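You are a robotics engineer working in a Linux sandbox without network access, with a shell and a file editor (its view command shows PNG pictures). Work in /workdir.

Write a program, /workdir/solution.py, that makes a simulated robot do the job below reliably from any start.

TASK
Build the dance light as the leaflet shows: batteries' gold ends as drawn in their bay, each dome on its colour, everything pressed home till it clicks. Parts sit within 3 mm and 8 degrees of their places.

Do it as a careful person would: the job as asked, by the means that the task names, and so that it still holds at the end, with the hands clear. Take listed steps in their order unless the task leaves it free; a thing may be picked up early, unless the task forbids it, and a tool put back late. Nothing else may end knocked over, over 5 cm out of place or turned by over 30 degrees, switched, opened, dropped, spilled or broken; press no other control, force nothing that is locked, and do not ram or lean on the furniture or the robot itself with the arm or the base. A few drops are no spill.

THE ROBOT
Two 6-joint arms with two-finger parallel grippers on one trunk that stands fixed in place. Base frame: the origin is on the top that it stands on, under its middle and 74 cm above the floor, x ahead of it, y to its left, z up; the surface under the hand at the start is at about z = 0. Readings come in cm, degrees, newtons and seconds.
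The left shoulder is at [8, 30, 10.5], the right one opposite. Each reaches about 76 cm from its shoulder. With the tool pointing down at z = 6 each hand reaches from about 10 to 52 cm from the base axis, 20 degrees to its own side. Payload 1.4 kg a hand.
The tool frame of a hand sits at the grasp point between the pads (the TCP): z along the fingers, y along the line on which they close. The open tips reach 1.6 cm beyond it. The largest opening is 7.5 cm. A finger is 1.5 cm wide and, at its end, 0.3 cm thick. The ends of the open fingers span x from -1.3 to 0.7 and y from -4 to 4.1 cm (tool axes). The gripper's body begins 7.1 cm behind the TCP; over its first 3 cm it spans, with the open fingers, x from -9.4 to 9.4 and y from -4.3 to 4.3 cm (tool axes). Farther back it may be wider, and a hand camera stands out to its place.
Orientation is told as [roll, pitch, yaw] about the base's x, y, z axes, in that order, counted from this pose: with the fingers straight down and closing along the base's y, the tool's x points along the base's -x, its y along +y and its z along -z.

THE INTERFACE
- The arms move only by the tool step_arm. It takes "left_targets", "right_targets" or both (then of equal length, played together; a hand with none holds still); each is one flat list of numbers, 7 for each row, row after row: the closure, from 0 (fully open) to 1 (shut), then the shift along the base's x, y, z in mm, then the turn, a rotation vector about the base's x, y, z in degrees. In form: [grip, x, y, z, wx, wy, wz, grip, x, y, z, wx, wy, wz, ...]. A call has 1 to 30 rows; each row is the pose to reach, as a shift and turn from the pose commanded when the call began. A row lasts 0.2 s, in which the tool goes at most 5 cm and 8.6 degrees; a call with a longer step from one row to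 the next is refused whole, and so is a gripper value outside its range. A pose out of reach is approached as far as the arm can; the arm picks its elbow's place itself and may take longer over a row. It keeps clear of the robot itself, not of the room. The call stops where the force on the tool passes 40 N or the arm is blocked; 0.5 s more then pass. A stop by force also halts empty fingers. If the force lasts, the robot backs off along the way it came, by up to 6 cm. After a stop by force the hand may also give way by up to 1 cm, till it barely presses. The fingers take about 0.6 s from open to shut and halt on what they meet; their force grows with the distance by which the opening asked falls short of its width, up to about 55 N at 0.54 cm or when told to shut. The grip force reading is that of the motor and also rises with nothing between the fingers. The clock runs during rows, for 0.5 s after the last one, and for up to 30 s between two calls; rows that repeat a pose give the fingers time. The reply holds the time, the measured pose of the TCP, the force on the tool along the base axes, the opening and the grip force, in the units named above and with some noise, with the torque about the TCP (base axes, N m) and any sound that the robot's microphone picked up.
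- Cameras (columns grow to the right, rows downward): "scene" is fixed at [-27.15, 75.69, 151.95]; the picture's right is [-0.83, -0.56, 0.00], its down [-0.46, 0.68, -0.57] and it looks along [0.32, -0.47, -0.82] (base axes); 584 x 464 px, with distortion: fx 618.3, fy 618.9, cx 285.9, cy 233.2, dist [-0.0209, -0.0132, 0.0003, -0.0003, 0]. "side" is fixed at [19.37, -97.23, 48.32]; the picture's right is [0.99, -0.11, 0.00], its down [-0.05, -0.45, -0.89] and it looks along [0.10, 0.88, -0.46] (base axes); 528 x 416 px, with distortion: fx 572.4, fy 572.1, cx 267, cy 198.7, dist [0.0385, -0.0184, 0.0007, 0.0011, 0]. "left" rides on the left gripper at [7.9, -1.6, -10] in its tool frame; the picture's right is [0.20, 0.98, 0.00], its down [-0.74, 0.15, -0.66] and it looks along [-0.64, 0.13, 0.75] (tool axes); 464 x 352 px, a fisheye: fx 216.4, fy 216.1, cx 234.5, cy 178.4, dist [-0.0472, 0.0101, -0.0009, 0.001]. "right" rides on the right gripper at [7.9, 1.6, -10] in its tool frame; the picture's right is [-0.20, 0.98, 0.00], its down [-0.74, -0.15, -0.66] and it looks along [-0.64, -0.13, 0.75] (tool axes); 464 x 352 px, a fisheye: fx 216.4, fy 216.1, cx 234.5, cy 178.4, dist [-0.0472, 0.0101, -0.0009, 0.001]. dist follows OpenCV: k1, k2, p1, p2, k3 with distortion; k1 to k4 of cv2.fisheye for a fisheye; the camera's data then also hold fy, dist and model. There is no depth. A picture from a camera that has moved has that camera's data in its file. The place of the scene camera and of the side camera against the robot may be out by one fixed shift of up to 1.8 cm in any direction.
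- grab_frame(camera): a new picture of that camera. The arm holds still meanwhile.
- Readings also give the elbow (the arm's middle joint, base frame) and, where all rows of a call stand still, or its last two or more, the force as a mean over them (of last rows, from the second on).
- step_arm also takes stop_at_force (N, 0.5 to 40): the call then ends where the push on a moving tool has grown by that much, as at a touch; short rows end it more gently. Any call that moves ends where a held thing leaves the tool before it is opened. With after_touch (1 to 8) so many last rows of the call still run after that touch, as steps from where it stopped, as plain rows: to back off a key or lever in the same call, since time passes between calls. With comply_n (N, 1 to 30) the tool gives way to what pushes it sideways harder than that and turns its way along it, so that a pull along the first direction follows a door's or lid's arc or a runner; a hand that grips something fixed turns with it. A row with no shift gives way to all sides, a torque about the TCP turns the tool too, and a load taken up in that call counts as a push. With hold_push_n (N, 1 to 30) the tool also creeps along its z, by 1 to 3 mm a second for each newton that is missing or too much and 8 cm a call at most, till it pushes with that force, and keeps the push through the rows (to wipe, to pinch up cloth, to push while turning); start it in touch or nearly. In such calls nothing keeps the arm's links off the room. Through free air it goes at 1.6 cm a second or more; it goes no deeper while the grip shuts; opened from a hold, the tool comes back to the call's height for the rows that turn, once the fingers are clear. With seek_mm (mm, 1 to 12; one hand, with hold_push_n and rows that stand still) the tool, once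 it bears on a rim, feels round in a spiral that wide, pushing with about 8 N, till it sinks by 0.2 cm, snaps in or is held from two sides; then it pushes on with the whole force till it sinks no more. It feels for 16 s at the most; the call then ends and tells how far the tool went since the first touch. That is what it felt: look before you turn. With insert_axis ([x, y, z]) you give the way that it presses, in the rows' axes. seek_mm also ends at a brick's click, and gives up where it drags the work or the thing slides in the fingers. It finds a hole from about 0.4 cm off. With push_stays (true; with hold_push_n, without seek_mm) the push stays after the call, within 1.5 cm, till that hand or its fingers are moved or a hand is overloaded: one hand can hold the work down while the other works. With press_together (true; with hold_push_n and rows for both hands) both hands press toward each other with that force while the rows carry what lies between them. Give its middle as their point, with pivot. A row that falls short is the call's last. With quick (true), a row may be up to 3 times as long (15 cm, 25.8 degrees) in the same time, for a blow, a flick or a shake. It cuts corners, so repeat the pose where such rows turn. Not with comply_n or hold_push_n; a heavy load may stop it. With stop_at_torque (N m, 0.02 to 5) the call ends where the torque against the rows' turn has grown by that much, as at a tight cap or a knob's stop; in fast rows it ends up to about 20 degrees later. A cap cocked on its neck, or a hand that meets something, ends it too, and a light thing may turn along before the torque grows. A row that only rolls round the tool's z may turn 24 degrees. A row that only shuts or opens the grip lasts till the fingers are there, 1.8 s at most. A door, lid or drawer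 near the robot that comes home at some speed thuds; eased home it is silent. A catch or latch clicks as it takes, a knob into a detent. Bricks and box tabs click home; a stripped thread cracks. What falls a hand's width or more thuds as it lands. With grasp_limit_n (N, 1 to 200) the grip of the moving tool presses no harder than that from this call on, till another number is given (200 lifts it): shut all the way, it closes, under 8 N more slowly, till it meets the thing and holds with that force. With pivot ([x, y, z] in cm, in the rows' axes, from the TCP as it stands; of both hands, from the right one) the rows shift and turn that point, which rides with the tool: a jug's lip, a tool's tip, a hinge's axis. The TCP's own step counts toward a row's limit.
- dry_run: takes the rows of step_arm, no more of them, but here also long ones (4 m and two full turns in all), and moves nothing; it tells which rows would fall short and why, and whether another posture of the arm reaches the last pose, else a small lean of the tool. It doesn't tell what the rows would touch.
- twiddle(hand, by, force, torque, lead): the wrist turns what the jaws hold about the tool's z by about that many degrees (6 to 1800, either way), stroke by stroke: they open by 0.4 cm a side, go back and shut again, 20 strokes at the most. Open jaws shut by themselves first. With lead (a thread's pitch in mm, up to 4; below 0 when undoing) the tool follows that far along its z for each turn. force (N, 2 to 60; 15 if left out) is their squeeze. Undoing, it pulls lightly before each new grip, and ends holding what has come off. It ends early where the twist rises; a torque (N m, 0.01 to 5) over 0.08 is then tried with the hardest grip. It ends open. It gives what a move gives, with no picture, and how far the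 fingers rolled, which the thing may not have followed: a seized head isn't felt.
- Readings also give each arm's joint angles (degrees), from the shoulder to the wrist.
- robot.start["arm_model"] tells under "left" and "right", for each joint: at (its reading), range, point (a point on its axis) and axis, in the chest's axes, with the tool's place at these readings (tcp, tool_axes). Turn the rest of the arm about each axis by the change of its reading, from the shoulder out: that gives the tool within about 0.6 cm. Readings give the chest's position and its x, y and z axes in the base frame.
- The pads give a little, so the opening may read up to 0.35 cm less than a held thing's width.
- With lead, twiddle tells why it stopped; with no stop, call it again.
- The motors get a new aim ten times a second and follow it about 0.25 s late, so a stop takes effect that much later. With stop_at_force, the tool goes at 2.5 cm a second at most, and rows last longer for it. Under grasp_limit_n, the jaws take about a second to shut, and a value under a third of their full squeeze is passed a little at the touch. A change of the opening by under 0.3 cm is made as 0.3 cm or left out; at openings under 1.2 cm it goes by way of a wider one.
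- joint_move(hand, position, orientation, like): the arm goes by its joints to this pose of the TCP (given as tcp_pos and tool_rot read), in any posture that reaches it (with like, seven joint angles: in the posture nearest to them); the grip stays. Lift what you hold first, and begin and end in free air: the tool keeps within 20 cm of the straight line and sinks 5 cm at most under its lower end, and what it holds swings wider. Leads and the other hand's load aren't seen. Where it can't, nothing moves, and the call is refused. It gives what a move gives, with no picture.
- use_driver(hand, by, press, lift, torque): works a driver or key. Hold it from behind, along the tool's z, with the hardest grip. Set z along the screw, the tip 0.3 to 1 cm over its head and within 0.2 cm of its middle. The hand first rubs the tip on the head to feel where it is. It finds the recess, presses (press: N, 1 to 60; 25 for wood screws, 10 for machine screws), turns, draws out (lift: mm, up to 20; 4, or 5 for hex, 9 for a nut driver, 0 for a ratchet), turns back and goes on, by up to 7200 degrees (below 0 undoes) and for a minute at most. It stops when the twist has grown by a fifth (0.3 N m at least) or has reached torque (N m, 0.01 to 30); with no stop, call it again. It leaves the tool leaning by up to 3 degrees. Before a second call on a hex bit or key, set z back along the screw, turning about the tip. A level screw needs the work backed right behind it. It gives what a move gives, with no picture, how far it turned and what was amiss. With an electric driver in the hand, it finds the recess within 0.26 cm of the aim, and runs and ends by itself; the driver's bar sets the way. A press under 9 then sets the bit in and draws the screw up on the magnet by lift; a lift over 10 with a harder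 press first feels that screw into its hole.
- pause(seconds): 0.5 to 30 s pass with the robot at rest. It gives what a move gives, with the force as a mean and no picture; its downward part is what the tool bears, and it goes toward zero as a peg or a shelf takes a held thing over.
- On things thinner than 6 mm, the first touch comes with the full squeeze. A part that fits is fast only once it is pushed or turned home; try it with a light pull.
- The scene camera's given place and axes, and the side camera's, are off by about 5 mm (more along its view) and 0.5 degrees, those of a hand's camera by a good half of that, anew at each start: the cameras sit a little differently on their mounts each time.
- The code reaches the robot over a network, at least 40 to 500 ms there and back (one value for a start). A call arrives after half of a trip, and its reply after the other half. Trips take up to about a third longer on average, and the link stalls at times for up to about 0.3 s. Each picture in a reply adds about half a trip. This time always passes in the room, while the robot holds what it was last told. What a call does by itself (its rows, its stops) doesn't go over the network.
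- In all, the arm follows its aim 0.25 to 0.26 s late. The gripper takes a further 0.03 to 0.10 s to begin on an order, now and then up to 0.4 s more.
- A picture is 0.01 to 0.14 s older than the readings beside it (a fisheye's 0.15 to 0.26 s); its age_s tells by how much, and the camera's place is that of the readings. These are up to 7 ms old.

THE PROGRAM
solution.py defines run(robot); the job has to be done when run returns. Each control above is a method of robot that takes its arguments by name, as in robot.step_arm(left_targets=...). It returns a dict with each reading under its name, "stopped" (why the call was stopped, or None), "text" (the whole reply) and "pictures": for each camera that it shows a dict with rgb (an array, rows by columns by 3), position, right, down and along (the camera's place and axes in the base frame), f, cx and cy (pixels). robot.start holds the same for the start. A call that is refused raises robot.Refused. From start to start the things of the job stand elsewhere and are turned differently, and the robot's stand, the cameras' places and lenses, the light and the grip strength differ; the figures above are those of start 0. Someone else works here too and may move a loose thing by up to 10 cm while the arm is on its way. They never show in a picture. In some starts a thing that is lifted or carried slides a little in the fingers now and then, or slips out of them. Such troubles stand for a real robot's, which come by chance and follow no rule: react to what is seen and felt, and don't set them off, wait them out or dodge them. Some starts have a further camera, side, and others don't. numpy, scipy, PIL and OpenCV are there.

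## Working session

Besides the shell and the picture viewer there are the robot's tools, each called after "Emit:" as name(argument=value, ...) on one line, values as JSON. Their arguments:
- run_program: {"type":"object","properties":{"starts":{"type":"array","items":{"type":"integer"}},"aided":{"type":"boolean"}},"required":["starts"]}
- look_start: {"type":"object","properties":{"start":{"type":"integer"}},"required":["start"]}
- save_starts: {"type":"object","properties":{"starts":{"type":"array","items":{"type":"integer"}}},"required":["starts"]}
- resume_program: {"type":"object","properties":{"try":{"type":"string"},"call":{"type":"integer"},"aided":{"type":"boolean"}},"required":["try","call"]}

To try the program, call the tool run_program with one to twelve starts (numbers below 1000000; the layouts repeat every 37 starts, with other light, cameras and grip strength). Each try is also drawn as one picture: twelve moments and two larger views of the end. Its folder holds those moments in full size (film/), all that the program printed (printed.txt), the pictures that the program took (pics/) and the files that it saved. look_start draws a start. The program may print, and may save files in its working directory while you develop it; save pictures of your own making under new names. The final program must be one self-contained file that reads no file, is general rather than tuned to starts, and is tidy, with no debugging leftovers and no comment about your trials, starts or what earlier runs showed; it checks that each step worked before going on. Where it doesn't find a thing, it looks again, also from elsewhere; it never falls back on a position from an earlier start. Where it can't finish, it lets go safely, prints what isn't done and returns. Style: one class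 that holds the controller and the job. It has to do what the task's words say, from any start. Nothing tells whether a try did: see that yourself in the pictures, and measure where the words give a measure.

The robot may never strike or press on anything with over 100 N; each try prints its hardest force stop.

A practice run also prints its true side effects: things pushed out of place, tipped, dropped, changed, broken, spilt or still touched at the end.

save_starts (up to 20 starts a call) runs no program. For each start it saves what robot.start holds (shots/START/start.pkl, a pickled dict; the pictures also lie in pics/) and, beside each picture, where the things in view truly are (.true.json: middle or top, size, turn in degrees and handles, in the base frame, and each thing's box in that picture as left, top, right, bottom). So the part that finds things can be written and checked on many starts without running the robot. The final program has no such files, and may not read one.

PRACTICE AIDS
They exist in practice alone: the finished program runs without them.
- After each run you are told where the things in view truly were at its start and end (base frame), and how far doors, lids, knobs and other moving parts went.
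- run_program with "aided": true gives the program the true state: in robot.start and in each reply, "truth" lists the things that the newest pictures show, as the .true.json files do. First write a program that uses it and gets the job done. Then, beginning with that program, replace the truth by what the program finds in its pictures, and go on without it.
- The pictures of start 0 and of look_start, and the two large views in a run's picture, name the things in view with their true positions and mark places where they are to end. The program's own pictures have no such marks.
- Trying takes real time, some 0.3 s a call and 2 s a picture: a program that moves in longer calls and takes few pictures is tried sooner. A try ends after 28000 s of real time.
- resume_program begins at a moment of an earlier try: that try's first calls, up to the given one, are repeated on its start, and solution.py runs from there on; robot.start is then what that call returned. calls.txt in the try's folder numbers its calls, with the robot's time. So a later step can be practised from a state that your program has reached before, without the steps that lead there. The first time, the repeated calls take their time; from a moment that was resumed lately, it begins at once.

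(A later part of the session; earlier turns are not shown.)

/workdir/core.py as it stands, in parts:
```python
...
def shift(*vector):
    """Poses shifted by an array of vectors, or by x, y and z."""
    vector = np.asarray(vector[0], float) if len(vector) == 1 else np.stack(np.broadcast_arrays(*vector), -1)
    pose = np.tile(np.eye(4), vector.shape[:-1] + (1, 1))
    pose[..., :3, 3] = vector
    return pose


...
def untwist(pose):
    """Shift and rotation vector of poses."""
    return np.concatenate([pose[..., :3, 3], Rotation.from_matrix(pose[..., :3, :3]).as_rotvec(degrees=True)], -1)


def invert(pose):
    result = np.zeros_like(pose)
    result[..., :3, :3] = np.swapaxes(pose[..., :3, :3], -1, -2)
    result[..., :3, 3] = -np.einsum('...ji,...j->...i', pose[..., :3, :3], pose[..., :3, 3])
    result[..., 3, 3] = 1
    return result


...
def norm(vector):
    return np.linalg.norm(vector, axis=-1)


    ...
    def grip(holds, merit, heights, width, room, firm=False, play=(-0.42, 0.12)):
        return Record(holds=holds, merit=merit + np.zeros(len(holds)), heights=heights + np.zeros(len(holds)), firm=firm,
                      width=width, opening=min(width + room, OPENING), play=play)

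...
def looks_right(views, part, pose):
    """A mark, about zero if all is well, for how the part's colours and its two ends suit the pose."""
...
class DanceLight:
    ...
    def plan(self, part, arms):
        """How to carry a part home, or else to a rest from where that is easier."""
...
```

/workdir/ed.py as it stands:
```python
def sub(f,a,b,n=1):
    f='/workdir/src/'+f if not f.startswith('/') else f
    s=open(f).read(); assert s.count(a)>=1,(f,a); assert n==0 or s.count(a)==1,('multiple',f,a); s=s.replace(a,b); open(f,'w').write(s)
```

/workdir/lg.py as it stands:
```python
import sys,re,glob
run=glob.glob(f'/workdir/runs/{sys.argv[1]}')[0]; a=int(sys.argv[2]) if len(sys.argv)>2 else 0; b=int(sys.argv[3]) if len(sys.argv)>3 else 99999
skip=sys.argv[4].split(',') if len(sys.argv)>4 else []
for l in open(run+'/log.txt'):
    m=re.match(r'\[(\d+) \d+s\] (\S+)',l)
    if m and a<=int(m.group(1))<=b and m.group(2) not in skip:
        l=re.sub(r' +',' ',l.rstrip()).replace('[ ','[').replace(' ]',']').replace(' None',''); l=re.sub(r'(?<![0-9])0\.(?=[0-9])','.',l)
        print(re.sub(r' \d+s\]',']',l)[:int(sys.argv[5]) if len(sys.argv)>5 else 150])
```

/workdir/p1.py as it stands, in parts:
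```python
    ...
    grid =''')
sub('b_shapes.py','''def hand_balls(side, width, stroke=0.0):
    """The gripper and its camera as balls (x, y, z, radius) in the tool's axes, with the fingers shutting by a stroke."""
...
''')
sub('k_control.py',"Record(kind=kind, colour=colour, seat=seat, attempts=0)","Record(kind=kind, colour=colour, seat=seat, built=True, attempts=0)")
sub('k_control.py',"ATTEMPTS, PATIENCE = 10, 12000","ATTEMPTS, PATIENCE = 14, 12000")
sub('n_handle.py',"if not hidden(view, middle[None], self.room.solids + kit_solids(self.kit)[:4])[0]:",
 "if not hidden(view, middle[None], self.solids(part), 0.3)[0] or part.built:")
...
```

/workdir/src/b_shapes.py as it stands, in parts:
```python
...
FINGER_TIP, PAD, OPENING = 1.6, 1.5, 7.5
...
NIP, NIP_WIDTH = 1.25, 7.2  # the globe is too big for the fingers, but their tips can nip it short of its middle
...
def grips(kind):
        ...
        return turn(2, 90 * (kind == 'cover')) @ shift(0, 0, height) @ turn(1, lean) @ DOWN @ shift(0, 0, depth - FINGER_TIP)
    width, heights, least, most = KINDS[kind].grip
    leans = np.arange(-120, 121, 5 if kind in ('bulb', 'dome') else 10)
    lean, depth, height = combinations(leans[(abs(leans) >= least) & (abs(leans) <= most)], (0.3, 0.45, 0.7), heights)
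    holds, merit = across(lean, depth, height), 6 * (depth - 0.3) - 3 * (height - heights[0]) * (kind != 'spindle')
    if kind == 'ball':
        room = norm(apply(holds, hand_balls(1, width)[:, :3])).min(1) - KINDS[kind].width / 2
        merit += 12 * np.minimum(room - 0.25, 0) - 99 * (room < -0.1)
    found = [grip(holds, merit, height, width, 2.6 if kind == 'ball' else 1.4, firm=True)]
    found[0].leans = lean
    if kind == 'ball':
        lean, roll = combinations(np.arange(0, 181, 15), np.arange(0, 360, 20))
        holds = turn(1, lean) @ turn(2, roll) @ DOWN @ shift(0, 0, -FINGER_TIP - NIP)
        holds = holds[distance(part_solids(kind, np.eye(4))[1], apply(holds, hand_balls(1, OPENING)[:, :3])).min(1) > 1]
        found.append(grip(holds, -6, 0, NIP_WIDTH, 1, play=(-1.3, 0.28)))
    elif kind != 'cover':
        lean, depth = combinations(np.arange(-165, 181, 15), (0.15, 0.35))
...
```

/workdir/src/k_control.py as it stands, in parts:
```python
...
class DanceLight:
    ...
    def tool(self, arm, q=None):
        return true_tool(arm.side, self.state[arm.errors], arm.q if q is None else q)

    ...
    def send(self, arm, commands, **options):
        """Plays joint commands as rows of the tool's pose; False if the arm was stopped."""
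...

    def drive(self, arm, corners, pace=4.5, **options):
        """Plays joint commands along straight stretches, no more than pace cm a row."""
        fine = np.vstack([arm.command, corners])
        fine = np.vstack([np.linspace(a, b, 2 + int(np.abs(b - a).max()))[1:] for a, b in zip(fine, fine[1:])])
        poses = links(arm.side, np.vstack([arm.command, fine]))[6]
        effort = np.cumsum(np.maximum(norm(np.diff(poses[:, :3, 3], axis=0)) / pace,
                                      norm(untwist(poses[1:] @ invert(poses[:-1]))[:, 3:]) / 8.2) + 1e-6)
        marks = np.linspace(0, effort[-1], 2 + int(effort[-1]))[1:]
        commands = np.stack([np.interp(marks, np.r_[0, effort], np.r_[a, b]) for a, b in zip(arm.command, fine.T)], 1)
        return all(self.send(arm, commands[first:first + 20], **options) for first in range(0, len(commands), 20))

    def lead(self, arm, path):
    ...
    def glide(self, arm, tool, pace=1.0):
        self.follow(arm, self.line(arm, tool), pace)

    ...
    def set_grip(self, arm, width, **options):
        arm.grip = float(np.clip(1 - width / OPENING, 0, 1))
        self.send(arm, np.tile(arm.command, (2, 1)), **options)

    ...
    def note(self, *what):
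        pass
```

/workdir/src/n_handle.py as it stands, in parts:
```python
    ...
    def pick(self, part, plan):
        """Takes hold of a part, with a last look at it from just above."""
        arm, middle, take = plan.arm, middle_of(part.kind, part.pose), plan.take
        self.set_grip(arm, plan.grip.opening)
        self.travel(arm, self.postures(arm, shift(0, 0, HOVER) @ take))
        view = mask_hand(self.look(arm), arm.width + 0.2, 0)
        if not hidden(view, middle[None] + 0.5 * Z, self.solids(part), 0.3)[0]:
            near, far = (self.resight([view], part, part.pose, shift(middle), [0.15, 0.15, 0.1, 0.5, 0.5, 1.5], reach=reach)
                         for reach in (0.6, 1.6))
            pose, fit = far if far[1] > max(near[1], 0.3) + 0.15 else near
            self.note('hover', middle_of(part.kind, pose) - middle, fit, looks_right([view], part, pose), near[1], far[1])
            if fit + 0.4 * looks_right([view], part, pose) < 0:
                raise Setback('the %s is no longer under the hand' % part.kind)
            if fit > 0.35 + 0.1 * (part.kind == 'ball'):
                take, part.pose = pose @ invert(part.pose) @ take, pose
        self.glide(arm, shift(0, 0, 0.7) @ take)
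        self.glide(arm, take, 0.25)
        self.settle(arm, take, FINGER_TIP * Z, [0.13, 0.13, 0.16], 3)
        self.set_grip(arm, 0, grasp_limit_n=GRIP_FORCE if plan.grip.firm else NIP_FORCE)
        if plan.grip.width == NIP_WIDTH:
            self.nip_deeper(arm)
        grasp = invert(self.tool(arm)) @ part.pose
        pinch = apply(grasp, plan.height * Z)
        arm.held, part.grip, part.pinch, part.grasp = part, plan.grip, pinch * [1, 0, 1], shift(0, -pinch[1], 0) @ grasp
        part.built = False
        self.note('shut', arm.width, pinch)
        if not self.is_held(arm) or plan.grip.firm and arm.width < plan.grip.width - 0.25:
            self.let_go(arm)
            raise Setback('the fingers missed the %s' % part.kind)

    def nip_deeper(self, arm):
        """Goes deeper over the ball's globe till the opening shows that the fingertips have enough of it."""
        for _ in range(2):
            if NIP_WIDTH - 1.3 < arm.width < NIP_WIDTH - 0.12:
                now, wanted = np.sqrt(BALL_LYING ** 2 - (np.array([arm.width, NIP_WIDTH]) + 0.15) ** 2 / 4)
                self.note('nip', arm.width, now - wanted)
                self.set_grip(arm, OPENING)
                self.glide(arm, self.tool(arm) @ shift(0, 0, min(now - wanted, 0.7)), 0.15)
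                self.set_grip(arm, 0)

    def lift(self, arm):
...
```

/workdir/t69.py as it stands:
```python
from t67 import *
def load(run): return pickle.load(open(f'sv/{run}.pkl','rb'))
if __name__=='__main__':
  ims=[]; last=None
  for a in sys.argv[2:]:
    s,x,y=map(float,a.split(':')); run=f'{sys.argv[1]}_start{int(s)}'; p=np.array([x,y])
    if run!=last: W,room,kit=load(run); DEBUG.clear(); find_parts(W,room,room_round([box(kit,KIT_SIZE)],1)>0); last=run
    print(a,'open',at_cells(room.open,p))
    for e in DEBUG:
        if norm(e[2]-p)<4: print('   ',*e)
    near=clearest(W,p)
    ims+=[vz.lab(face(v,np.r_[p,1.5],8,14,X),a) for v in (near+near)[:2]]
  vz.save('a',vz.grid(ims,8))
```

```bash
cd /workdir; export OMP_NUM_THREADS=1 OPENBLAS_NUM_THREADS=1; python3 - <<'E'
from ed import sub
sub('k_control.py',"""        effort = np.cumsum(np.maximum(norm(np.diff(poses[:, :3, 3], axis=0)) / pace,
                                      norm(untwist(poses[1:] @ invert(poses[:-1]))[:, 3:]) / 8.2) + 1e-6)
""","""        turns = norm(untwist(poses[1:] @ invert(poses[:-1]))[:, 3:])
        effort = np.cumsum(np.maximum(norm(np.diff(poses[:, :3, 3], axis=0)) / pace, turns / 8.2) + 1e-6)
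""")
sub('k_control.py',"""        return all(self.send(arm, commands[first:first + 20], **options) for first in range(0, len(commands), 20))
""","""        calls = int(np.ceil(max(len(commands) / 20, turns.sum() / 95)))
        return all(self.send(arm, chunk) for chunk in np.array_split(commands, calls))
""")
sub('k_control.py',"def drive(self, arm, corners, pace=4.5, **options):","def drive(self, arm, corners, pace=4.5):")
sub('n_handle.py',"if fit + 0.4 * looks_right([view], part, pose) < 0:","if fit + 0.2 * looks_right([view], part, pose) < 0.17:")
sub('n_handle.py',"""        if plan.grip.width == NIP_WIDTH:
            self.nip_deeper(arm)
""","""        if plan.grip.width == NIP_WIDTH:
            self.nip_deeper(arm)
        elif 0 < arm.width - plan.grip.width - plan.grip.play[1] < 0.5:  # the fingertips also hold what the part lies on
            self.note('wide', arm.width)
            self.shut_again(arm, plan.grip, shift(0, 0, 0.35) @ self.tool(arm))
""")
sub('n_handle.py',"""                self.set_grip(arm, OPENING)
                self.glide(arm, self.tool(arm) @ shift(0, 0, min(now - wanted, 0.7)), 0.15)
                self.set_grip(arm, 0)
""","""                self.shut_again(arm, grip, self.tool(arm) @ shift(0, 0, min(now - wanted, 0.7)))

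    def shut_again(self, arm, grip, tool):
        self.set_grip(arm, grip.opening)
        self.glide(arm, tool, 0.15)
        self.set_grip(arm, 0)
""")
sub('n_handle.py',"self.nip_deeper(arm)\n","self.nip_deeper(arm, plan.grip)\n")
sub('n_handle.py',"def nip_deeper(self, arm):","def nip_deeper(self, arm, grip):")
E
grep -n "drive(" src/*.py; cat src/e_room.py
```

```text
src/k_control.py:155:    def drive(self, arm, corners, pace=4.5):
src/k_control.py:179:        if not self.drive(arm, self.lead(arm, path), pace):
src/k_control.py:288:        self.drive(arm, list(self.lead(arm, way)) + [last], 0.2 + force / 25 if force else 0.8)
# ---------------------------------------------------------------- seeing the room

CELL = 0.25
CELLS = np.stack(np.meshgrid(np.arange(0, 84, CELL), np.arange(-72, 72, CELL), indexing='ij'), -1)
MAT_SIZE = np.array([29.4, 21.0])
LEAFLET_SIZE, LEAFLET_LEAN = (42, 30), 27
TUB_SIZE, HEAP, WOOD_HEIGHT = np.array([30, 21, 9]), (10, 6.5, 6), 0.8


def clarity(view, points, pixels=None):
    """How well a picture shows points on the table: best from near and above."""
    away = view.pose[:3, 3] - points
    return (30 * np.maximum(away[..., 2], 0) / norm(away) ** 2) ** 3 * is_free(view, project(view, points) if pixels is None else pixels)


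def clearest(views, place):
    """The two or three pictures that show a place best."""
    marks = np.array([clarity(view, np.r_[place, 1] + circle(1.5, 0, 4)).min() for view in views])
    return [views[k] for rank, k in enumerate(np.argsort(-marks)[:3]) if marks[k] >= (0, 0.03, 0.2)[rank] * marks.max()]


def overhead(views, height, *names, backdrop=None):
    """Maps of a level plane: how well each cell is seen, and how much it has of each of the named looks.

    With a backdrop, only what is seen against its cells counts.
    """
    points = np.dstack([CELLS, np.broadcast_to(height, CELLS.shape[:2])]).astype(np.float32)
    seen, maps = 1e-3, [0] * len(names)
    for view in views:
        pixels, eye = project(view, points), view.pose[:3, 3]
        weight = np.float32(clarity(view, points, pixels))
        if backdrop is not None:
            weight *= at_cells(backdrop, points + (points - eye) * points[..., 2:] / (eye[2] - points[..., 2:]))
        seen = seen + weight
        maps = [total + weight * look_at(view, name, pixels) for total, name in zip(maps, names)]
    return [seen] + [total / seen for total in maps]


def mean_over(chart, size):
    """The mean of a map over a rectangle round each cell."""
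    cells = 2 * np.round(np.array(size) / CELL / 2).astype(int) + 1
    return cv2.blur(np.float32(chart), (int(cells[1]), int(cells[0])), borderType=cv2.BORDER_CONSTANT)


def peaks(chart, apart, least, most):
    """The places of a map's highest peaks."""
    chart, found = chart.copy(), []
    while len(found) < most and chart.max() > least:
        found.append(CELLS[np.unravel_index(chart.argmax(), chart.shape)])
        chart[norm(CELLS - found[-1]) < apart] = 0
    return found


def at_cells(chart, places):
    return sample(np.float32(chart), ((places[..., :2] - CELLS[0, 0]) / CELL)[..., ::-1])


def patches(mask, least):
    """The upright rectangles (middle, half size) round a map's patches that cover at least so much."""
    stats = cv2.connectedComponentsWithStats(np.uint8(mask))[2][1:]
    return [(CELLS[0, 0] + CELL * (np.array([top, left]) + np.array([rows - 1, columns - 1]) / 2),
             CELL * np.array([rows, columns]) / 2) for left, top, columns, rows, area in stats if area * CELL ** 2 > least]


def room_round(solids, height):
    """How far each cell of a level plane is from the solids."""
    points = np.dstack([CELLS, np.broadcast_to(height, CELLS.shape[:2])])
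    return np.min([distance(solid, points) for solid in solids], 0)


def ground(floors, places):
    """The height at the places of the table, or of the highest of some level blocks on it."""
    return np.max([(np.abs((places[..., :2] - floor.pose[:2, 3]) @ floor.pose[:2, :2]) < floor.half[:2]).all(-1)
                   * (floor.pose[2, 3] + floor.half[2]) for floor in floors], 0)


def map_room(views, covered):
    """The mats, the leaflet, the tub and the wall, and which cells are open table, besides those that the base covers."""
    mat = overhead(views, MAT, 'mat')[1]
    mats = peaks(mean_over(mat, MAT_SIZE), MAT_SIZE[0], 0.4, 2)
    if len(mats) < 2:
        return None

    seen, paper, table = overhead(views, 0, 'paper', 'table')
    strip = mean_over(paper, (1.5, LEAFLET_SIZE[0]))
    behind_mats = np.abs(CELLS[..., 0] - mats[0][0] - MAT_SIZE[0] / 2) < MAT_SIZE[0] / 2
    foot = peaks((np.roll(strip, -3, 0) - np.roll(strip, 4, 0)) * behind_mats, 1, 0.25, 1)
    if not foot:
        return None
    x, y, yaw = combinations(np.arange(-1.5, 1.6, CELL), np.arange(-6, 6.1, 0.5), np.arange(-10, 11))
    feet = shift(foot[0][0] + x, foot[0][1] + y, 0) @ turn(2, yaw)
    inside = np.stack(combinations((0.4, 0.9), np.linspace(-0.49, 0.49, 40) * LEAFLET_SIZE[0], [0]), 1)
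    foot = feet[(at_cells(paper, apply(feet, inside)) - at_cells(paper, apply(feet, inside - 1.3 * X))).sum(1).argmax()]
    behind = (CELLS - foot[:2, 3]) @ foot[:2, 0]
    paper = overhead(views, np.clip(behind / np.tan(np.radians(LEAFLET_LEAN)), 0, 20), 'paper')[1]
    feet = foot @ shift(0, np.arange(-10, 10.1, CELL), 0)
    margins = np.stack(combinations(np.arange(0.5, 6, 0.5), (-1, 1), [0]), 1)
    inner, outer = (at_cells(paper, apply(feet, margins * [1, LEAFLET_SIZE[0] / 2 + out, 1])) for out in (-0.6, 0.6))
    foot = feet[((inner - outer).mean(1) + at_cells(paper, apply(feet, inside)).mean(1)).argmax()]
    tall = [box(foot @ turn(1, LEAFLET_LEAN) @ shift(10, 0, LEAFLET_SIZE[1] / 2),
                (10.2, LEAFLET_SIZE[0] / 2 + 0.5, LEAFLET_SIZE[1] / 2 + 0.5))]

    tub = np.minimum(*(overhead(views, height, 'tub')[1] for height in (0, TUB_SIZE[2])))
    inner, rim, outer = (mean_over(tub, TUB_SIZE[:2] + more) * np.prod(TUB_SIZE[:2] + more) for more in (-4, 0, 4))
    for middle in peaks(rim - 0.7 * inner - 1.5 * (outer - rim), 1, 25, 1):
        tall += [box(shift(*middle, TUB_SIZE[2] / 2), TUB_SIZE / 2 + 0.9, 1.5), box(shift(*middle, TUB_SIZE[2]), HEAP)]

    beside = np.abs(np.abs(CELLS[0, :, 1] - foot[1, 3]) - LEAFLET_SIZE[0] / 2 - 18) < 10
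    rows = np.average(table[:, beside], 1, seen[:, beside]) > 0.4
    wall = foot[0, 3] + np.clip(CELLS[rows, 0, 0].max(initial=0) - foot[0, 3], 15, 21)  # the leaflet leans toward it
    tall.append(box(shift(wall + 10, 0, 30), (10, 90, 30)))

    bare = cv2.morphologyEx(np.uint8((table + mat > 0.5) | covered), cv2.MORPH_CLOSE, np.ones((41, 41), np.uint8)) > 0
    floors = [box(shift(*middle, MAT / 2), (*MAT_SIZE / 2, MAT / 2)) for middle in mats]
    return Record(floors=floors, tall=tall, solids=floors + tall,
                  open=bare & (room_round(tall + ROBOT_FEET, 0.1) > 0.3) & (CELLS[..., 0] > 5))


def find_wood(views, room, parts):
    """The wooden rings, rails and holders on the mats."""
    wood = (overhead(views, MAT + 0.6, 'wood')[1] > 0.4) & (mean_over(ground(room.floors, CELLS), (1.5, 1.5)) > 0.99 * MAT)
    for part in parts:
        if part.kind in ('battery', 'dome', 'ball'):
            wood &= norm(CELLS - part.pose[:2, 3]) > 0.5 + np.abs(skin(part.kind, 8) @ part.pose[:2, :3].T).max()
    return [box(shift(*middle, MAT + WOOD_HEIGHT / 2), (*half, WOOD_HEIGHT / 2), half.min())
            for middle, half in patches(wood, 0.4)]


def cover_chart(edges):
    """How much like the outline of the cover a map's edges are round each cell."""
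    points = np.stack(combinations(*[np.arange(-28, 29) * CELL] * 2, [0]), 1)
    best = 0
    for yaw in range(0, 180, 6):
        away = distance(box(turn(2, yaw), PLATE * [1, 1, 100]), points).reshape(57, 57)
        rim, inner = np.abs(away) < 0.3, (away < -0.6) & (away > -1.6)
        best = np.maximum(best, cv2.filter2D(np.float32(edges), -1, np.float32(rim / rim.sum() - inner / inner.sum())))
    return best


def levels_near(floors, place):
    """The heights of what a part near a place may rest on."""
    return np.unique(ground(floors, place[:2] + circle(2, 0, 8)[:, :2]))


def guess_part(views, room, kind, colour, place, reach):
    """The part that might be near a place; its fit is above zero if it is likely to be there.

    Pictures from far apart may not quite agree on where it is, so each may also count alone.
    """
    part, levels = Record(kind=kind, colour=colour, seat=None, built=False, fast=False), levels_near(room.floors, place)
    part.pose, part.fit, _ = locate(views, part, place, levels, reach, 30)
    if part.fit < KINDS[kind].least + 0.1 and len(views) > 1:
        pose = locate(views[:1], part, place, levels, reach + 0.4, 30)[0]
        alone = np.mean([merit_of([view], part, scan([view], part, [pose], 1.5, 0.12)[0]) for view in views]) - 0.15
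        if alone > part.fit:
            part.pose, part.fit = pose, alone
    unusual = kind in (('battery', 'bulb') if part.pose[2, 2] > 0.9 else ('spindle',))
    part.fit -= KINDS[kind].least + 0.15 * unusual
    return part


def find_parts(views, room, where):
    """Guesses at the parts that rest on the given cells."""
    level = ground(room.floors, CELLS)
    *colours, gold, pale, wood, mat, table, edges = overhead(
        views, level + 1.2, *HUES, 'gold', 'pale', 'wood', 'mat', 'table', 'glitter', backdrop=room.open)[1:]
    flat = overhead(views, level + 0.3, 'edge', backdrop=room.open)[1]
    glitter = mean_over(overhead(views, level + 4.2, 'glitter')[1], (5, 5)) * (room_round(room.tall, 3.75) > 3)
    odd = mean_over(0.5 * edges + 0.5 * np.where(level > 0, 1 - mat, 1 - table) - wood, (1.5, 1.5))
    odd *= (mean_over(room.open, (6, 6)) > 0.99) * (1 - 3 * np.abs(mean_over(level, (3, 3)) - level))
    # What to look for: kinds, colour, a map of where they may be, its least peak, how many peaks, and how far off.
    searches = [(['dome'], colour, mean_over(chart, (2, 2)), 0.35, 3, 1.0) for colour, chart in zip(HUES, colours)]
    searches += [(['battery'], None, mean_over(gold, (1.5, 1.5)), 0.25, 6, 2.2),
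                 (['ball'], None, glitter, 0.3, 3, 3.0),
                 (['cover'], None, cover_chart(flat), 0.25, 6, 1.2),
                 (['bulb', 'knob'], None, mean_over(pale, (1, 1)), 0.25, 16, 0.8),
                 (['spindle'], None, odd, 0.5, 14, 1.2)]
    found, space = [], 9.0 * (where & room.open & (norm(np.abs(CELLS) - SHOULDER[:2]) < REACH))
    for kinds, colour, chart, least, most, reach in searches:
        margin = 0.3 if 'bulb' in kinds else 0.9
        for place in peaks(chart * (space > margin), 1.3 * max(reach, KINDS[kinds[0]].width), least, most):
            if at_cells(space, place) > margin:
                guesses = [guess_part(clearest(views, place), room, kind, colour, place, reach) for kind in kinds]
                DEBUG.extend((part.kind, colour, place, at_cells(chart, place).round(2), round(float(part.fit), 2), middle_of(part.kind, part.pose), part.pose[:3, 2]) for part in guesses)
                guesses = [part for part in guesses if part.fit > -0.2 and at_cells(space, middle_of(part.kind, part.pose)) > 0.1]
                found += guesses
                for part in guesses:
                    if part.fit > 0.1:
                        space = np.minimum(space, room_round(part_solids(part.kind, part.pose), middle_of(part.kind, part.pose)[2]))
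    return found
DEBUG = []


def choose_parts(built, guesses):
    """The best of the guesses that are not in each other's way, as many as the kit has besides the built parts."""
    def overlap(part, other):
        return clearance(middle_of(part.kind, part.pose)[None, None], np.zeros(1), part_solids(other.kind, other.pose))[0] < 0.3
    loose = []
    for part in sorted(guesses, key=lambda part: -part.fit):
        if (len(alike(built + loose, part)) < WANTED.get(part.kind, 1)
                and not any(overlap(part, other) or overlap(other, part) for other in loose)):
            loose.append(part)
    return loose


def gold_side(view, kit, seat):
    """Above zero if the battery drawn on the bay's floor at a seat has its gold end toward the base's y."""
    total = 0
    for sign in (1, -1):
        points = apply(kit, np.stack(combinations(BAY[0] + np.array([-0.5, 0, 0.5]), seat + sign * np.array([0.9, 1.3, 1.7]),
                                                  [BAY[2]]), 1))
        pixels = project(view, points)
        colours = sample(view.rgb, pixels)[is_free(view, pixels) & ~hidden(view, points, kit_solids(kit))]
        if len(colours) < 6:
            return 0
        total += sign * warmth(colours.mean(0))
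    return total
```

```bash
cd /workdir; python3 lg.py 037_start63 345 690 "kit press peck" 260 | grep -v "^\[.*hook" | sed 's/bulb:[^ ]* //g' | head -50; cat t79.py t81.py | head -60
```

```text
[347] shut 2.48 [.05 .11 .8]
[348] snap battery
[348] press 18 [-.01 -.11 -.23] [.6 .3 18.8] True
[352] ===== cover [-8.15 0. 3.6] [20.65 46.98 -.1]
[357] inspect 2 [.52 -.16 .78] [-0. .16 .99] .72 .61
[357] plan left True 8.94 1.2 [.17 -.16 -.97] [-.01 .17 -.98] [54.67 20.62 97.41 64.93 97.69 -30.96]
[362] hover [.01 .52 .09] .52 -.0
[368] shut .07 [-1.16 .42 2.63]
[371] Setback: the fingers missed the cover
[377] ===== cover [-8.15 0. 3.6] [21.18 47.29 .77]
[381] inspect 2 [1.11 .11 .35] [-0. .01 1.] .48 .48
[383] inspect 3 [1.06 -.02 -.12] [-.02 .06 1.] .42 .42
[385] inspect 4 [.75 -.01 -.81] [0. .07 1.] .5 .5
[385] plan left [38. 12. 0.] 3.58 1.2 [.17 -.07 -.98] [-.17 .04 -.98] [28.54 41.54 72.53 70.28 89.8 13.9]
[390] hover [.12 .15 .25] .22 -.0
[397] shut .0 [-1.88 1.18 3.02]
[400] Setback: the fingers missed the cover
[406] ===== cover [-8.15 0. 3.6] [21.92 47.31 -.04]
[411] inspect 2 [1.99 1.08 .7] [-.02 .05 1.] .49 .49
[413] inspect 3 [1.99 1.08 .74] [-.01 .06 1.] .36 .36
[415] inspect 4 [1.17 1.2 .91] [-0. .06 1.] .34 .34
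[415] Setback: the cover is not where it was seen
[435] kit left [-.33 -.13 .01 .04 -.21 .17] [16.18 8.8 -176.42]
[454] kit right [.26 -.12 .02 -.29 -.13 -.19] [16.11 8.81 -176.5]
[457] stock knob:.46@42,-28 red:.41@32,-29 yellow:.36@27,-12 blue:.36@38,-23 orange:.34@13,-13 purple:.32@12,-26 green:.3@18,-13 spindle:.22@32,-19 ball:.06@45,-13 cover:-
[457] ===== cover [-8.15 0. 3.6] [22.92 48.21 -.05]
[461] inspect 2 [.54 .14 .32] [-0. .03 1.] .33 .33
[463] inspect 3 [.51 .15 .37] [-0. .02 1.] .29 .29
[467] inspect 4 [.52 .25 .77] [-0. .11 .99] .35 .25
[467] Setback: the cover is not where it was seen
[509] stock knob:.49@42,-28 red:.39@32,-29 yellow:.39@27,-13 blue:.38@38,-23 purple:.33@12,-26 green:.26@18,-13 orange:.2@13,-13 spindle:.09@32,-19 ball:-.05@45,-13
[509] Setback: no cover is to be found
[529] kit left [.17 .28 -.05 .55 -.82 -.15] [15.97 8.58 -176.55]
[546] kit right [-.13 -.28 -.01 .13 .04 -.05] [16.04 8.69 -176.71]
[555] stock knob:.42@42,-28 yellow:.39@27,-13 red:.39@32,-29 green:.33@18,-13 blue:.32@38,-23 purple:.28@12,-26 orange:.12@13,-13 ball:.11@45,-12 spindle:.06@32,-19
[555] Setback: no cover is to be found
[599] stock knob:.42@42,-28 yellow:.42@27,-13 red:.4@32,-29 blue:.38@38,-23 orange:.35@13,-13 green:.31@18,-13 purple:.29@12,-26 spindle:.25@32,-19 ball:.08@45,-13 cover:
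[599] ===== cover [-8.15 0. 3.6] [24.03 48.78 .02]
[603] inspect 2 [-.61 -.46 .78] [-0. .12 .99] .7 .54
[603] plan left True 7.24 1.2 [.34 -.11 -.93] [-.02 .34 -.94] [56.97 29.21 89.03 73.7 102.27 -27.68]
[608] hover [.03 .14 .13] .56 -.0
[614] shut 1.12 [-.68 .29 1.37]
[622] held [.17 .42 .25] 1.62 .89 1.12
[626] snap cover
[626] press 18 [.11 -.29 -.55] [.8 -.2 18.3] True
[630] ===== bulb [.2 -4.5 4.65] [45.54 43.32 .65]
[635] inspect 2 [-.04 -.04 -.09] [.7 .71 0.] .79 .79
[635] plan left [37.55 11.22 .7] .09 1.4 [-.08 .21 -.97] [.04 .08 -1.] [26.39 22.72 100.08 51.48 96.9 86.89]
[639] hover [-.25 .19 .06] .45 .12
[645] shut 1.26 [-.24 -.66 1.17]
"""cache first surveys"""
from t67 import *
S={}
for r in sorted(sum([glob.glob('runs/'+g) for g in sys.argv[1:]],[])):
    run=r[5:]; W,d,kit=survey(run,surveys(run)[0]); room=map_room(W,room_round([box(kit,KIT_SIZE)],1)<0)
    pickle.dump(([Record(**{k:x for k,x in vars(v).items() if k not in('looks','edges')}) for v in W],room,kit),open(f'sv/{run}.pkl','wb'))
    pickle.dump(d,open(f'sv/{run}.ctl','wb'))
from t69 import *
for f in sorted(sum([glob.glob('sv/'+g+'.pkl') for g in sys.argv[1:]],[]),key=lambda f:int(f.split('start')[1][:-4])):
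    run=f[3:-4]; W,room,kit=load(run); s=int(run.split('start')[1]); DEBUG.clear()
    t=time.process_time(); F=find_parts(W,room,room_round([box(kit,KIT_SIZE)],1)>0)
    got=choose_parts([],F); rest=[p for p in F if all(p is not g for g in got)]
    miss=[k for k in('battery','cover','bulb','dome','knob','spindle','ball') if sum(g.kind==k for g in got)<{'dome':6}.get(k,WANTED.get(k,1))]
    wrong=[(t_['name'],np.round(t_['centre'],1).tolist()) for t_ in truth(s) for kd in [kind_of(t_['name'])] if kd in KINDS and not any(g.kind==kd and norm(middle_of(kd,g.pose)[:2]-t_['centre'][:2])<2.6 for g in got)]
    fm=lambda g:f'{g.kind}:{g.fit:.2f}@{g.pose[0,3]:.0f},{g.pose[1,3]:.0f}'
    print(s,'%.0fs'%(time.process_time()-t),miss,wrong,' '.join(fm(g) for g in got if g.kind in('ball','spindle','knob') or g.fit<.05),'| X',' '.join(fm(g) for g in rest if g.fit>-.03),flush=True)
```

```bash
cd /workdir; python3 - <<'E'
from ed import sub
sub('b_shapes.py',"2.6 if kind == 'ball' else 1.4, firm=True)","2.6 if kind in ('ball', 'cover') else 1.4, firm=True)")
E
for s in 61 62 64 65 66 67 68 69 70 71 72; do echo "-- $s $(tail -1 runs/037_start$s/log.txt | cut -c1-50) pops $(grep -c '\] pop' runs/037_start$s/log.txt)"; grep Setback runs/037_start$s/log.txt | sed 's/Setback: //' | cut -c1-80; done
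```

```text
-- 61 [970 2178s] The dance light is built. pops 0
[385 859s] the fingers missed the bulb
-- 62 [1023 2060s] The dance light is built. pops 0
[667 1387s] row 14 steps farther than a row can; nothing moved
-- 64 [1209 2297s] The dance light is built. pops 1
[164 285s] the battery is not where it was seen
[873 1652s] the dome is not where it was seen
-- 65 [938 2127s] The dance light is built. pops 0
-- 66 [1038 2285s] The dance light is built. pops 1
[190 415s] the bulb is no longer under the hand
[355 809s] the bulb is no longer under the hand
[367 840s] the bulb is no longer under the hand
-- 67 [1175 2160s] The dance light is built. pops 0
[304 563s] the fingers missed the bulb
[324 600s] the fingers missed the bulb
[950 1772s] the knob did not click home
-- 68 [1280 2598s] The dance light is built. pops 1
[481 983s] there is no way to take the bulb
[508 1033s] there is no way to take the bulb
[658 1323s] the bulb did not click home
[837 1684s] there is no way to take the dome
[1038 2102s] there is no way to take the dome
[1047 2128s] there is no way to take the dome
[1055 2153s] there is no way to take the dome
-- 69 [915 1993s] The dance light is built. pops 0
-- 70 [1062 2313s] The dance light is built. pops 1
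[332 712s] the fingers missed the bulb
-- 71 [1038 1905s] The dance light is built. pops 0
[516 939s] the place of the dome is out of reach
-- 72 [969 1804s] The dance light is built. pops 0
```

```bash
cd /workdir; python3 lg.py 037_start68 470 700 "kit press" 170 | head -60; python3 lg.py 037_start68 825 1110 "kit press peck held hover shut" 170 | head -50
```

```text
[470] peck [0. 0. -0.] [.02 .01 .01] 3.6 .63 .07
[471] snap bulb
[471] press 18 [.11 -.05 -.53] [1.1 1.6 17.3] True
[475] ===== bulb [5.4 -4.5 4.65] [43.06 25.22 1.49]
[481] inspect 2 [.12 .25 .04] [.97 .25 0.] .81 .34
[481] Setback: there is no way to take the bulb
[485] ===== bulb [5.4 -4.5 4.65] [43.19 25.43 1.53]
[489] inspect 2 [.02 .01 .03] [.97 .25 0.] .85 .38
[489] plan left [26.45 28.78 1.5] -21.5 1.4 [.05 -.2 -.98] [-0. 0. -1.] [17.26 -12.8 138.34 55.44 89.6 -105.1]
[492] hover [-.03 .03 .03] .64 .14
[495] shut 1.26 [-.1 -.01 1.15]
[508] inspect 2 [.16 -.34 -.03] [-.58 -.82 -0.] .71 .42
[508] Setback: there is no way to take the bulb
[512] ===== bulb [5.4 -4.5 4.65] [26.52 28.42 1.48]
[516] inspect 2 [-.01 .09 .06] [-.69 -.72 0.] .71 .5
[516] plan left True -18.23 1.4 [.53 .55 -.64] [-.63 -.13 -.77] [43. 30.27 97.3 78.76 57.42 44.63]
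[520] hover [-.03 .13 .19] .59 .13
[526] shut 1.26 [.3 .07 .91]
[533] held [-.35 .04 .07] 2.73 .8 1.26
[536] peck [0. 0. 0.] [-.01 .1 .14] 3.7 .46 .05
[537] press 18 [.2 -.02 -.3] [-.3 -.4 19.2] False
[538] press 25 [.24 0. -.47] [.6 1.2 26.6] False
[542] peck [0. -.04 -.2] [.07 -.06 .11] 6.6 .15 .07
[543] press 18 [.2 -.03 -.31] [-.4 .5 19.5] False
[549] peck [-.08 -.04 -.26] [-.22 -.15 .11] 4.8 .02 .0
[554] peck [-.08 0. -.28] [-.05 .03 .08] 5.8 .04 .01
[557] peck [-.08 0. -.3] [-.07 .07 .05] 6.3 .02 .01
[560] peck [.12 .08 -.31] [-.03 .03 .06] 5.1 .01 .01
[565] peck [.16 .08 -.32] [.19 .05 .07] 5.4 .01 .0
[568] peck [0. -.16 -.32] [-.05 -.12 .1] 5.0 .01 .0
[571] peck [-.12 .2 -.32] [-.21 .19 .07] 6.7 .01 .0
[574] peck [.08 .24 -.32] [.05 .18 .09] 5.0 .01 .0
[579] peck [.12 -.2 -.32] [.14 -.09 .09] 5.0 .0 .0
[582] peck [-.24 0. -.32] [-.18 .14 .09] 5.0 .0 .0
[585] peck [0. -.24 -.32] [-.07 -.15 .13] 5.5 .0 .0
[590] peck [.08 .28 -.32] [.14 .15 .06] 4.4 .01 .0
[595] held [-.1 -.01 .05] 2.31 .8 1.26
[599] peck [0. 0. 0.] [-.02 .03 .12] 5.7 .56 .06
[600] press 18 [.2 -.03 -.26] [-1.5 -1.5 18.9] False
[601] press 25 [.27 -.03 -.39] [1.3 .6 26.6] False
[605] peck [0. 0. -.22] [.08 -.05 .15] 5.4 .08 .09
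[609] peck [-.04 0. -.24] [-.07 .01 .07] 6.5 .09 .09
[614] peck [-.04 .08 -.27] [-.12 .12 .03] 6.1 .06 .04
[618] peck [.08 .12 -.3] [.08 .1 .1] 4.6 .02 .02
[623] peck [-.08 -.12 -.31] [-.15 -.07 .1] 6.5 .01 .0
[628] peck [.04 -.16 -.32] [.06 -.18 .12] 6.6 .01 .0
[633] peck [0. .2 -.32] [.05 .09 .08] 6.4 .01 .0
[638] peck [-.08 .24 -.32] [-.07 .11 .13] 5.5 .0 .0
[641] peck [.24 0. -.32] [.11 .08 .11] 5.0 .0 .0
[644] peck [-.16 -.16 -.32] [-.14 -.07 .12] 6.2 .0 .0
[649] peck [-.04 .28 -.32] [.09 .27 .15] 5.4 .0 .0
[654] peck [.24 -.08 -.32] [.18 -.12 .1] 5.3 .0 .0
[657] peck [-.28 .12 -.32] [-.46 .1 .08] 6.1 .0 .0
[658] Setback: the bulb did not click home
[671] ===== bulb [5.4 -4.5 4.65] [33.88 -7.69 .6]
[675] inspect 2 [.09 .08 .05] [0. 0. 1.] 1.01 .48
[675] plan right True 11.09 1.4 [-0. -0. -1.] [0. 0. -1.] [69.32 25.84 84.29 67.35 88.68 22.53]
[679] hover [.04 -.02 -.02] .85 .15
[683] shut 1.26 [.02 .16 .89]
[690] held [-.08 .04 -.05] .56 .66 1.26
[827] peck [0. 0. -.02] [.04 -.1 .02] 5.0 .85 .09
[828] snap dome orange
[828] press 18 [.12 -.06 -.43] [.9 1.2 18.8] True
[832] ===== dome red [8. 0. 4.] [40.42 -33.69 2.32]
[837] inspect 2 [.03 -.37 -.11] [.96 .29 -0.] .9 .23
[837] Setback: there is no way to take the dome
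[841] ===== dome yellow [.2 4.5 4.] [35.44 -31.05 2.32]
[845] inspect 2 [-.07 -.22 -.03] [.94 -.33 .01] .93 .18
[845] plan right [26.8 -24.61 2.2] 7.24 2.8 [-.24 .08 -.97] [.13 .22 -.97] [-13.1 -21.87 147.36 48.69 75.1 108.65]
[849] hover [-.01 -.01 .06] .89 -.0
[853] shut 2.63 [.02 .02 .83]
[866] inspect 2 [-.11 .03 .03] [-.52 -.85 .01] .93 .24
[866] plan right True 9.93 2.8 [.4 .65 -.65] [-.52 .38 -.77] [33.29 34.94 88.2 71.69 51.83 64.71]
[870] hover [.07 -.09 -.07] .78 -.0
[876] shut 2.62 [-.04 .04 .97]
[882] held [.01 .1 -.02] 1.2 .83 2.62
[887] peck [0. 0. 0.] [-.1 .02 0.] 3.8 .71 .08
[888] snap dome yellow
[888] press 18 [.12 -.06 -.47] [0. 2.1 18.] True
[892] ===== dome green [-2.4 0. 4.] [19.89 -15.96 1.47]
[897] inspect 2 [.22 .03 -.03] [-.92 -.38 -.01] .79 .19
[897] plan right [25.2 -23.39 2.2] 1.56 2.8 [-.24 -.31 -.92] [0. .39 -.92] [-8.1 -13.47 143.9 51.73 66.38 114.55]
[901] hover [.03 -.03 -.13] .73 -.13
[905] shut 2.65 [-.02 .04 1.44]
[921] inspect 2 [-.23 -.3 -.06] [.48 .88 .01] .78 .2
[921] plan left [30. 24. .8] 7.83 2.8 [-.36 -.67 -.65] [-.2 -.61 -.77] [-15.77 24.87 114.28 66.94 57.88 46.58]
[925] hover [-0. -.01 -.15] .62 -.0
[930] shut 2.62 [-.04 .01 1.29]
[945] inspect 2 [-.05 -.04 .11] [.01 0. 1.] .84 .23
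[945] plan left True 12.32 2.8 [-.01 -0. -1.] [0. 0. -1.] [58.79 11.91 104.08 63.94 89.13 -87.51]
[949] hover [.05 -.03 .03] .77 -.0
[952] shut 2.65 [-.15 .01 .58]
[958] held [.06 0. -.03] 1.32 .76 2.65
[963] peck [0. 0. 0.] [.03 -.15 .64] 9.0 .02 .0
[967] peck [0. .04 .1] [-.03 .08 .11] 6.9 .86 .1
[968] snap dome green
[968] press 18 [-.04 -.01 -.23] [-.4 .4 20.2] True
[972] ===== dome blue [.2 -4.5 4.] [30.38 -38.56 1.45]
[979] inspect 2 [.12 -.18 -.02] [-.43 .9 .01] .88 .18
[979] plan right [30. 24. .8] 6.73 2.8 [.24 -.51 -.83] [.75 .33 -.57] [75.22 46.69 70.25 18.75 128.71 37.47]
[983] hover [-.07 .06 .02] .84 -.0
[986] shut 2.63 [.17 -.12 .85]
[1005] inspect 2 [-.11 .01 .09] [-0. -0. 1.] .9 .15
[1005] plan left True 12.37 2.8 [0. 0. -1.] [0. 0. -1.] [64.33 7.76 108.91 63.2 89.13 -57.97]
[1009] hover [.02 .03 .06] .82 -.0
[1014] shut 2.65 [.1 0. 1.08]
[1021] held [.04 .04 .05] 1.67 .77 2.65
[1026] peck [0. 0. 0.] [-.02 .07 .19] 6.8 .54 .06
[1027] snap dome blue
[1027] press 18 [-.05 .01 -.21] [-.3 .6 19.4] True
```

```bash
cd /workdir; python3 lg.py 037_start67 845 1010 "kit" 170 | head -70; python3 lg.py 037_start71 500 560 "kit" 170 | head -20
```

```text
[847] peck [.12 -.2 -.4] [.16 -.18 .47] 7.8 .0 .0
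[852] peck [-.04 .16 -.4] [-.32 .27 .49] 6.4 .0 .0
[857] peck [-.04 .12 -.4] [.12 .02 .46] 8.3 .0 .0
[861] peck [-.08 .12 -.4] [-.02 -.02 .47] 7.1 .0 .0
[866] peck [.08 -.32 -.4] [-.06 -.29 .44] 6.4 .0 .0
[871] peck [-.08 .16 -.4] [-.02 .15 .48] 7.1 .0 .0
[876] peck [.16 -.32 -.4] [.27 -.44 .45] 9.0 .0 .0
[881] held [0. -.05 -.05] 1.82 .58 1.92
[886] peck [0. 0. -0.] [-.12 -.09 .48] 6.4 .15 .02
[887] press 18 [-.15 -.22 -.36] [.4 -.4 20.] False
[893] peck [.04 -.04 -.26] [-.12 .13 .47] 7.6 .01 .01
[898] peck [.04 -.08 -.35] [.04 -.11 .42] 7.7 .01 .0
[903] peck [.08 0. -.39] [.04 .12 .44] 6.9 .0 .0
[908] peck [.04 -.2 -.4] [.07 -.22 .42] 8.2 .0 .0
[913] peck [.16 -.04 -.41] [.63 .06 .27] 5.4 .0 .0
[917] peck [.16 -.04 -.44] [-.03 -.13 .43] 8.0 .0 .0
[922] peck [.2 -.04 -.43] [.03 -0. .41] 6.9 .0 .0
[926] peck [-.12 -.28 -.44] [-.18 -.14 .41] 6.8 .0 .0
[930] peck [.24 -.08 -.44] [.19 -.13 .41] 7.7 .0 .0
[935] peck [-.08 -.36 -.45] [.03 -.23 .41] 9.0 .0 .0
[939] peck [-.12 -.36 -.45] [-.14 -.4 .41] 6.8 .0 .0
[944] peck [.24 .04 -.45] [.57 .19 .14] 3.5 .0 .0
[949] peck [.24 .04 -.47] [-.01 -.2 .41] 7.8 .0 .0
[950] Setback: the knob did not click home
[963] ===== knob [10.3 -5.6 4.] [43.88 -35.96 0.]
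[971] inspect 3 [-.15 -.18 .12] [.68 .74 -.01] .73 .05
[974] inspect 4 [-.12 -.17 .11] [.66 .75 .01] .79 .08
[974] plan right [28.78 -10.45 1.8] 1.73 2.0 [.12 .13 -.98] [-.15 .09 -.98] [44.74 9.09 115.16 57.65 79.66 -105.6]
[978] hover [.02 .15 .01] .72 -.11
[983] shut 1.92 [-.08 .07 1.27]
[1003] inspect 3 [.13 -.06 -.07] [-.87 .49 -.01] .93 .06
[1005] inspect 4 [.12 -.08 -.08] [-.87 .49 -.02] .95 .08
[1005] plan left [28. 44. .8] 6.21 2.0 [.68 -.38 -.63] [.32 -.56 -.77] [-59.94 25.1 114.11 64.01 57.11 49.28]
[1009] hover [.08 -.09 .21] .68 -.53
[504] inspect 2 [.12 .04 -0.] [-.97 -.25 .02] .86 .25
[504] plan left True 8.36 2.8 [.73 .19 -.65] [.43 .48 -.77] [78.59 30.81 96.67 81.95 120.51 -45.09]
[508] hover [.02 -.02 -.15] .74 -.05
[514] shut 2.63 [.05 -.07 .91]
[516] Setback: the place of the dome is out of reach
[529] ===== dome purple [5.4 -4.5 4.] [33.93 36. .8]
[534] inspect 2 [-.04 .02 .1] [0. 0. 1.] .9 .18
[534] plan left True 12.36 2.8 [-0. -0. -1.] [0. 0. -1.] [62.87 8.47 109.21 65.36 89.21 -68.15]
[538] hover [.06 -.04 .05] .87 -.0
[542] shut 2.64 [-.04 -.11 .91]
[549] held [.01 .01 -.03] 1.38 .69 2.64
[552] peck [0. 0. 0.] [-.03 .04 .19] 7.9 .57 .06
[553] snap dome purple
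[553] press 18 [-.02 .05 -.2] [.3 -.4 19.3] True
[557] ===== dome blue [.2 -4.5 4.] [33.91 -7.99 2.23]
```

```bash
cd /workdir; python3 lg.py 037_start67 760 846 "kit" 170 | head -40; python3 lg.py 037_start67 1005 1075 "kit" 170 | head -30;  python3 lg.py 037_start68 1030 1130 "kit press peck held" 170 | head -30
```

```text
[762] hover [.1 -.11 -.07] .84 -.0
[768] shut 2.62 [.01 -.16 .94]
[776] held [.01 .04 -.03] .52 .82 2.6
[780] peck [0. 0. 0.] [-0. -0. .16] 5.1 .65 .07
[781] snap dome yellow
[781] press 18 [.06 .12 -.37] [2.3 1. 19.1] True
[785] ===== knob [10.3 -5.6 4.] [28.32 -26.45 .63]
[794] inspect 3 [.1 -.06 -.62] [-.01 0. 1.] .69 .04
[796] inspect 4 [.09 -.06 -.58] [-.01 0. 1.] .67 .01
[796] plan right True 9.05 2.0 [-.04 .16 -.99] [-.05 .17 -.98] [33.88 42.34 62.49 71.2 79.77 106.04]
[800] hover [0. .07 -0.] .42 .1
[803] shut 1.92 [-.06 .07 .96]
[810] held [-.17 .4 -.29] 2.03 .57 1.92
[815] peck [0. 0. 0.] [-.08 -.04 .51] 8.1 .18 .02
[816] press 18 [-.12 -.18 -.28] [0. -.2 19.9] False
[822] peck [.04 -.04 -.24] [.16 .02 .5] 7.5 .01 .0
[825] peck [.04 -.16 -.33] [-.07 -.08 .49] 7.4 .0 .0
[830] peck [.04 -.2 -.35] [-.09 -.18 .46] 6.0 .0 .0
[834] peck [.12 -.16 -.37] [.03 -.03 .44] 5.5 .0 .0
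[839] peck [.12 -.24 -.38] [.49 -.17 .41] 6.2 .0 .0
[844] peck [.12 -.24 -.4] [-.08 -.26 .47] 7.2 .0 .0
[1005] inspect 4 [.12 -.08 -.08] [-.87 .49 -.02] .95 .08
[1005] plan left [28. 44. .8] 6.21 2.0 [.68 -.38 -.63] [.32 -.56 -.77] [-59.94 25.1 114.11 64.01 57.11 49.28]
[1009] hover [.08 -.09 .21] .68 -.53
[1015] shut 1.92 [.03 -.08 1.2]
[1036] inspect 3 [.02 -.14 -.1] [.01 -0. 1.] 1.04 .27
[1036] plan left True 9.3 2.0 [-.01 0. -1.] [0. 0. -1.] [32.19 39.28 65.28 75.42 89.78 100.16]
[1041] hover [.07 .09 0.] .89 .07
[1047] shut 1.92 [.17 -.05 1.16]
[1054] held [-.06 .06 -.06] .34 .78 1.92
[1057] peck [0. 0. -0.] [-.02 .12 -.24] 5.5 .86 .1
[1058] snap knob
[1058] press 18 [-.02 .1 -.29] [-.5 -1. 18.7] True
[1062] ===== spindle [2.8 0. 5.2] [37.75 -14.11 1.97]
[1072] inspect 3 [.03 .29 .02] [0. 0. 1.] .69 .67
[1072] plan right True 13.14 1.2 [-.04 .34 -.94] [.33 -.07 -.94] [65.78 38.13 65.84 70.36 109.1 -102.91]
[1031] ===== dome red [8. 0. 4.] [40.46 -34.07 2.2]
[1038] inspect 2 [-.04 .04 .05] [.96 .29 .01] .89 .24
[1038] Setback: there is no way to take the dome
[1042] ===== dome red [8. 0. 4.] [40.42 -34.03 2.24]
[1047] inspect 2 [0. .06 0.] [.96 .28 0.] .88 .23
[1047] Setback: there is no way to take the dome
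[1051] ===== dome red [8. 0. 4.] [40.42 -33.96 2.25]
[1055] inspect 2 [.01 -.09 -.07] [.96 .28 -0.] .9 .24
[1055] Setback: there is no way to take the dome
[1059] ===== dome red [8. 0. 4.] [40.43 -34.05 2.19]
[1063] inspect 2 [.1 -.03 .1] [.96 .28 .02] .89 .23
[1063] plan right [44. 9.6 1.4] -14.72 3.4 [-.01 .11 -.99] [.5 -0. -.87] [48.87 50.26 55.58 50.91 111.1 46.25]
[1068] hover [0. -.03 .05] .83 -.0
[1074] shut 3.38 [.06 .06 .96]
[1090] inspect 2 [-.16 .36 -.06] [.02 -1. 0.] .88 .27
[1090] plan right [28. -20. .8] 7.97 2.8 [-.01 .77 -.64] [.63 -.13 -.77] [59.77 -20.25 159.63 24.18 126.53 -111.8]
[1094] hover [.31 .1 .15] .69 -.0
[1099] shut 2.59 [.03 .06 .88]
[1114] inspect 2 [.34 -.3 .03] [0. .01 1.] .92 .28
[1114] plan right True 12.27 2.8 [-0. -.01 -1.] [0. 0. -1.] [72.9 13.72 101.25 62.64 88.65 -45.88]
[1118] hover [.02 .02 .04] .88 -.0
[1122] shut 2.65 [.04 -.04 .86]
[1129] held [-.02 -.09 -.03] .47 .8 2.65
```

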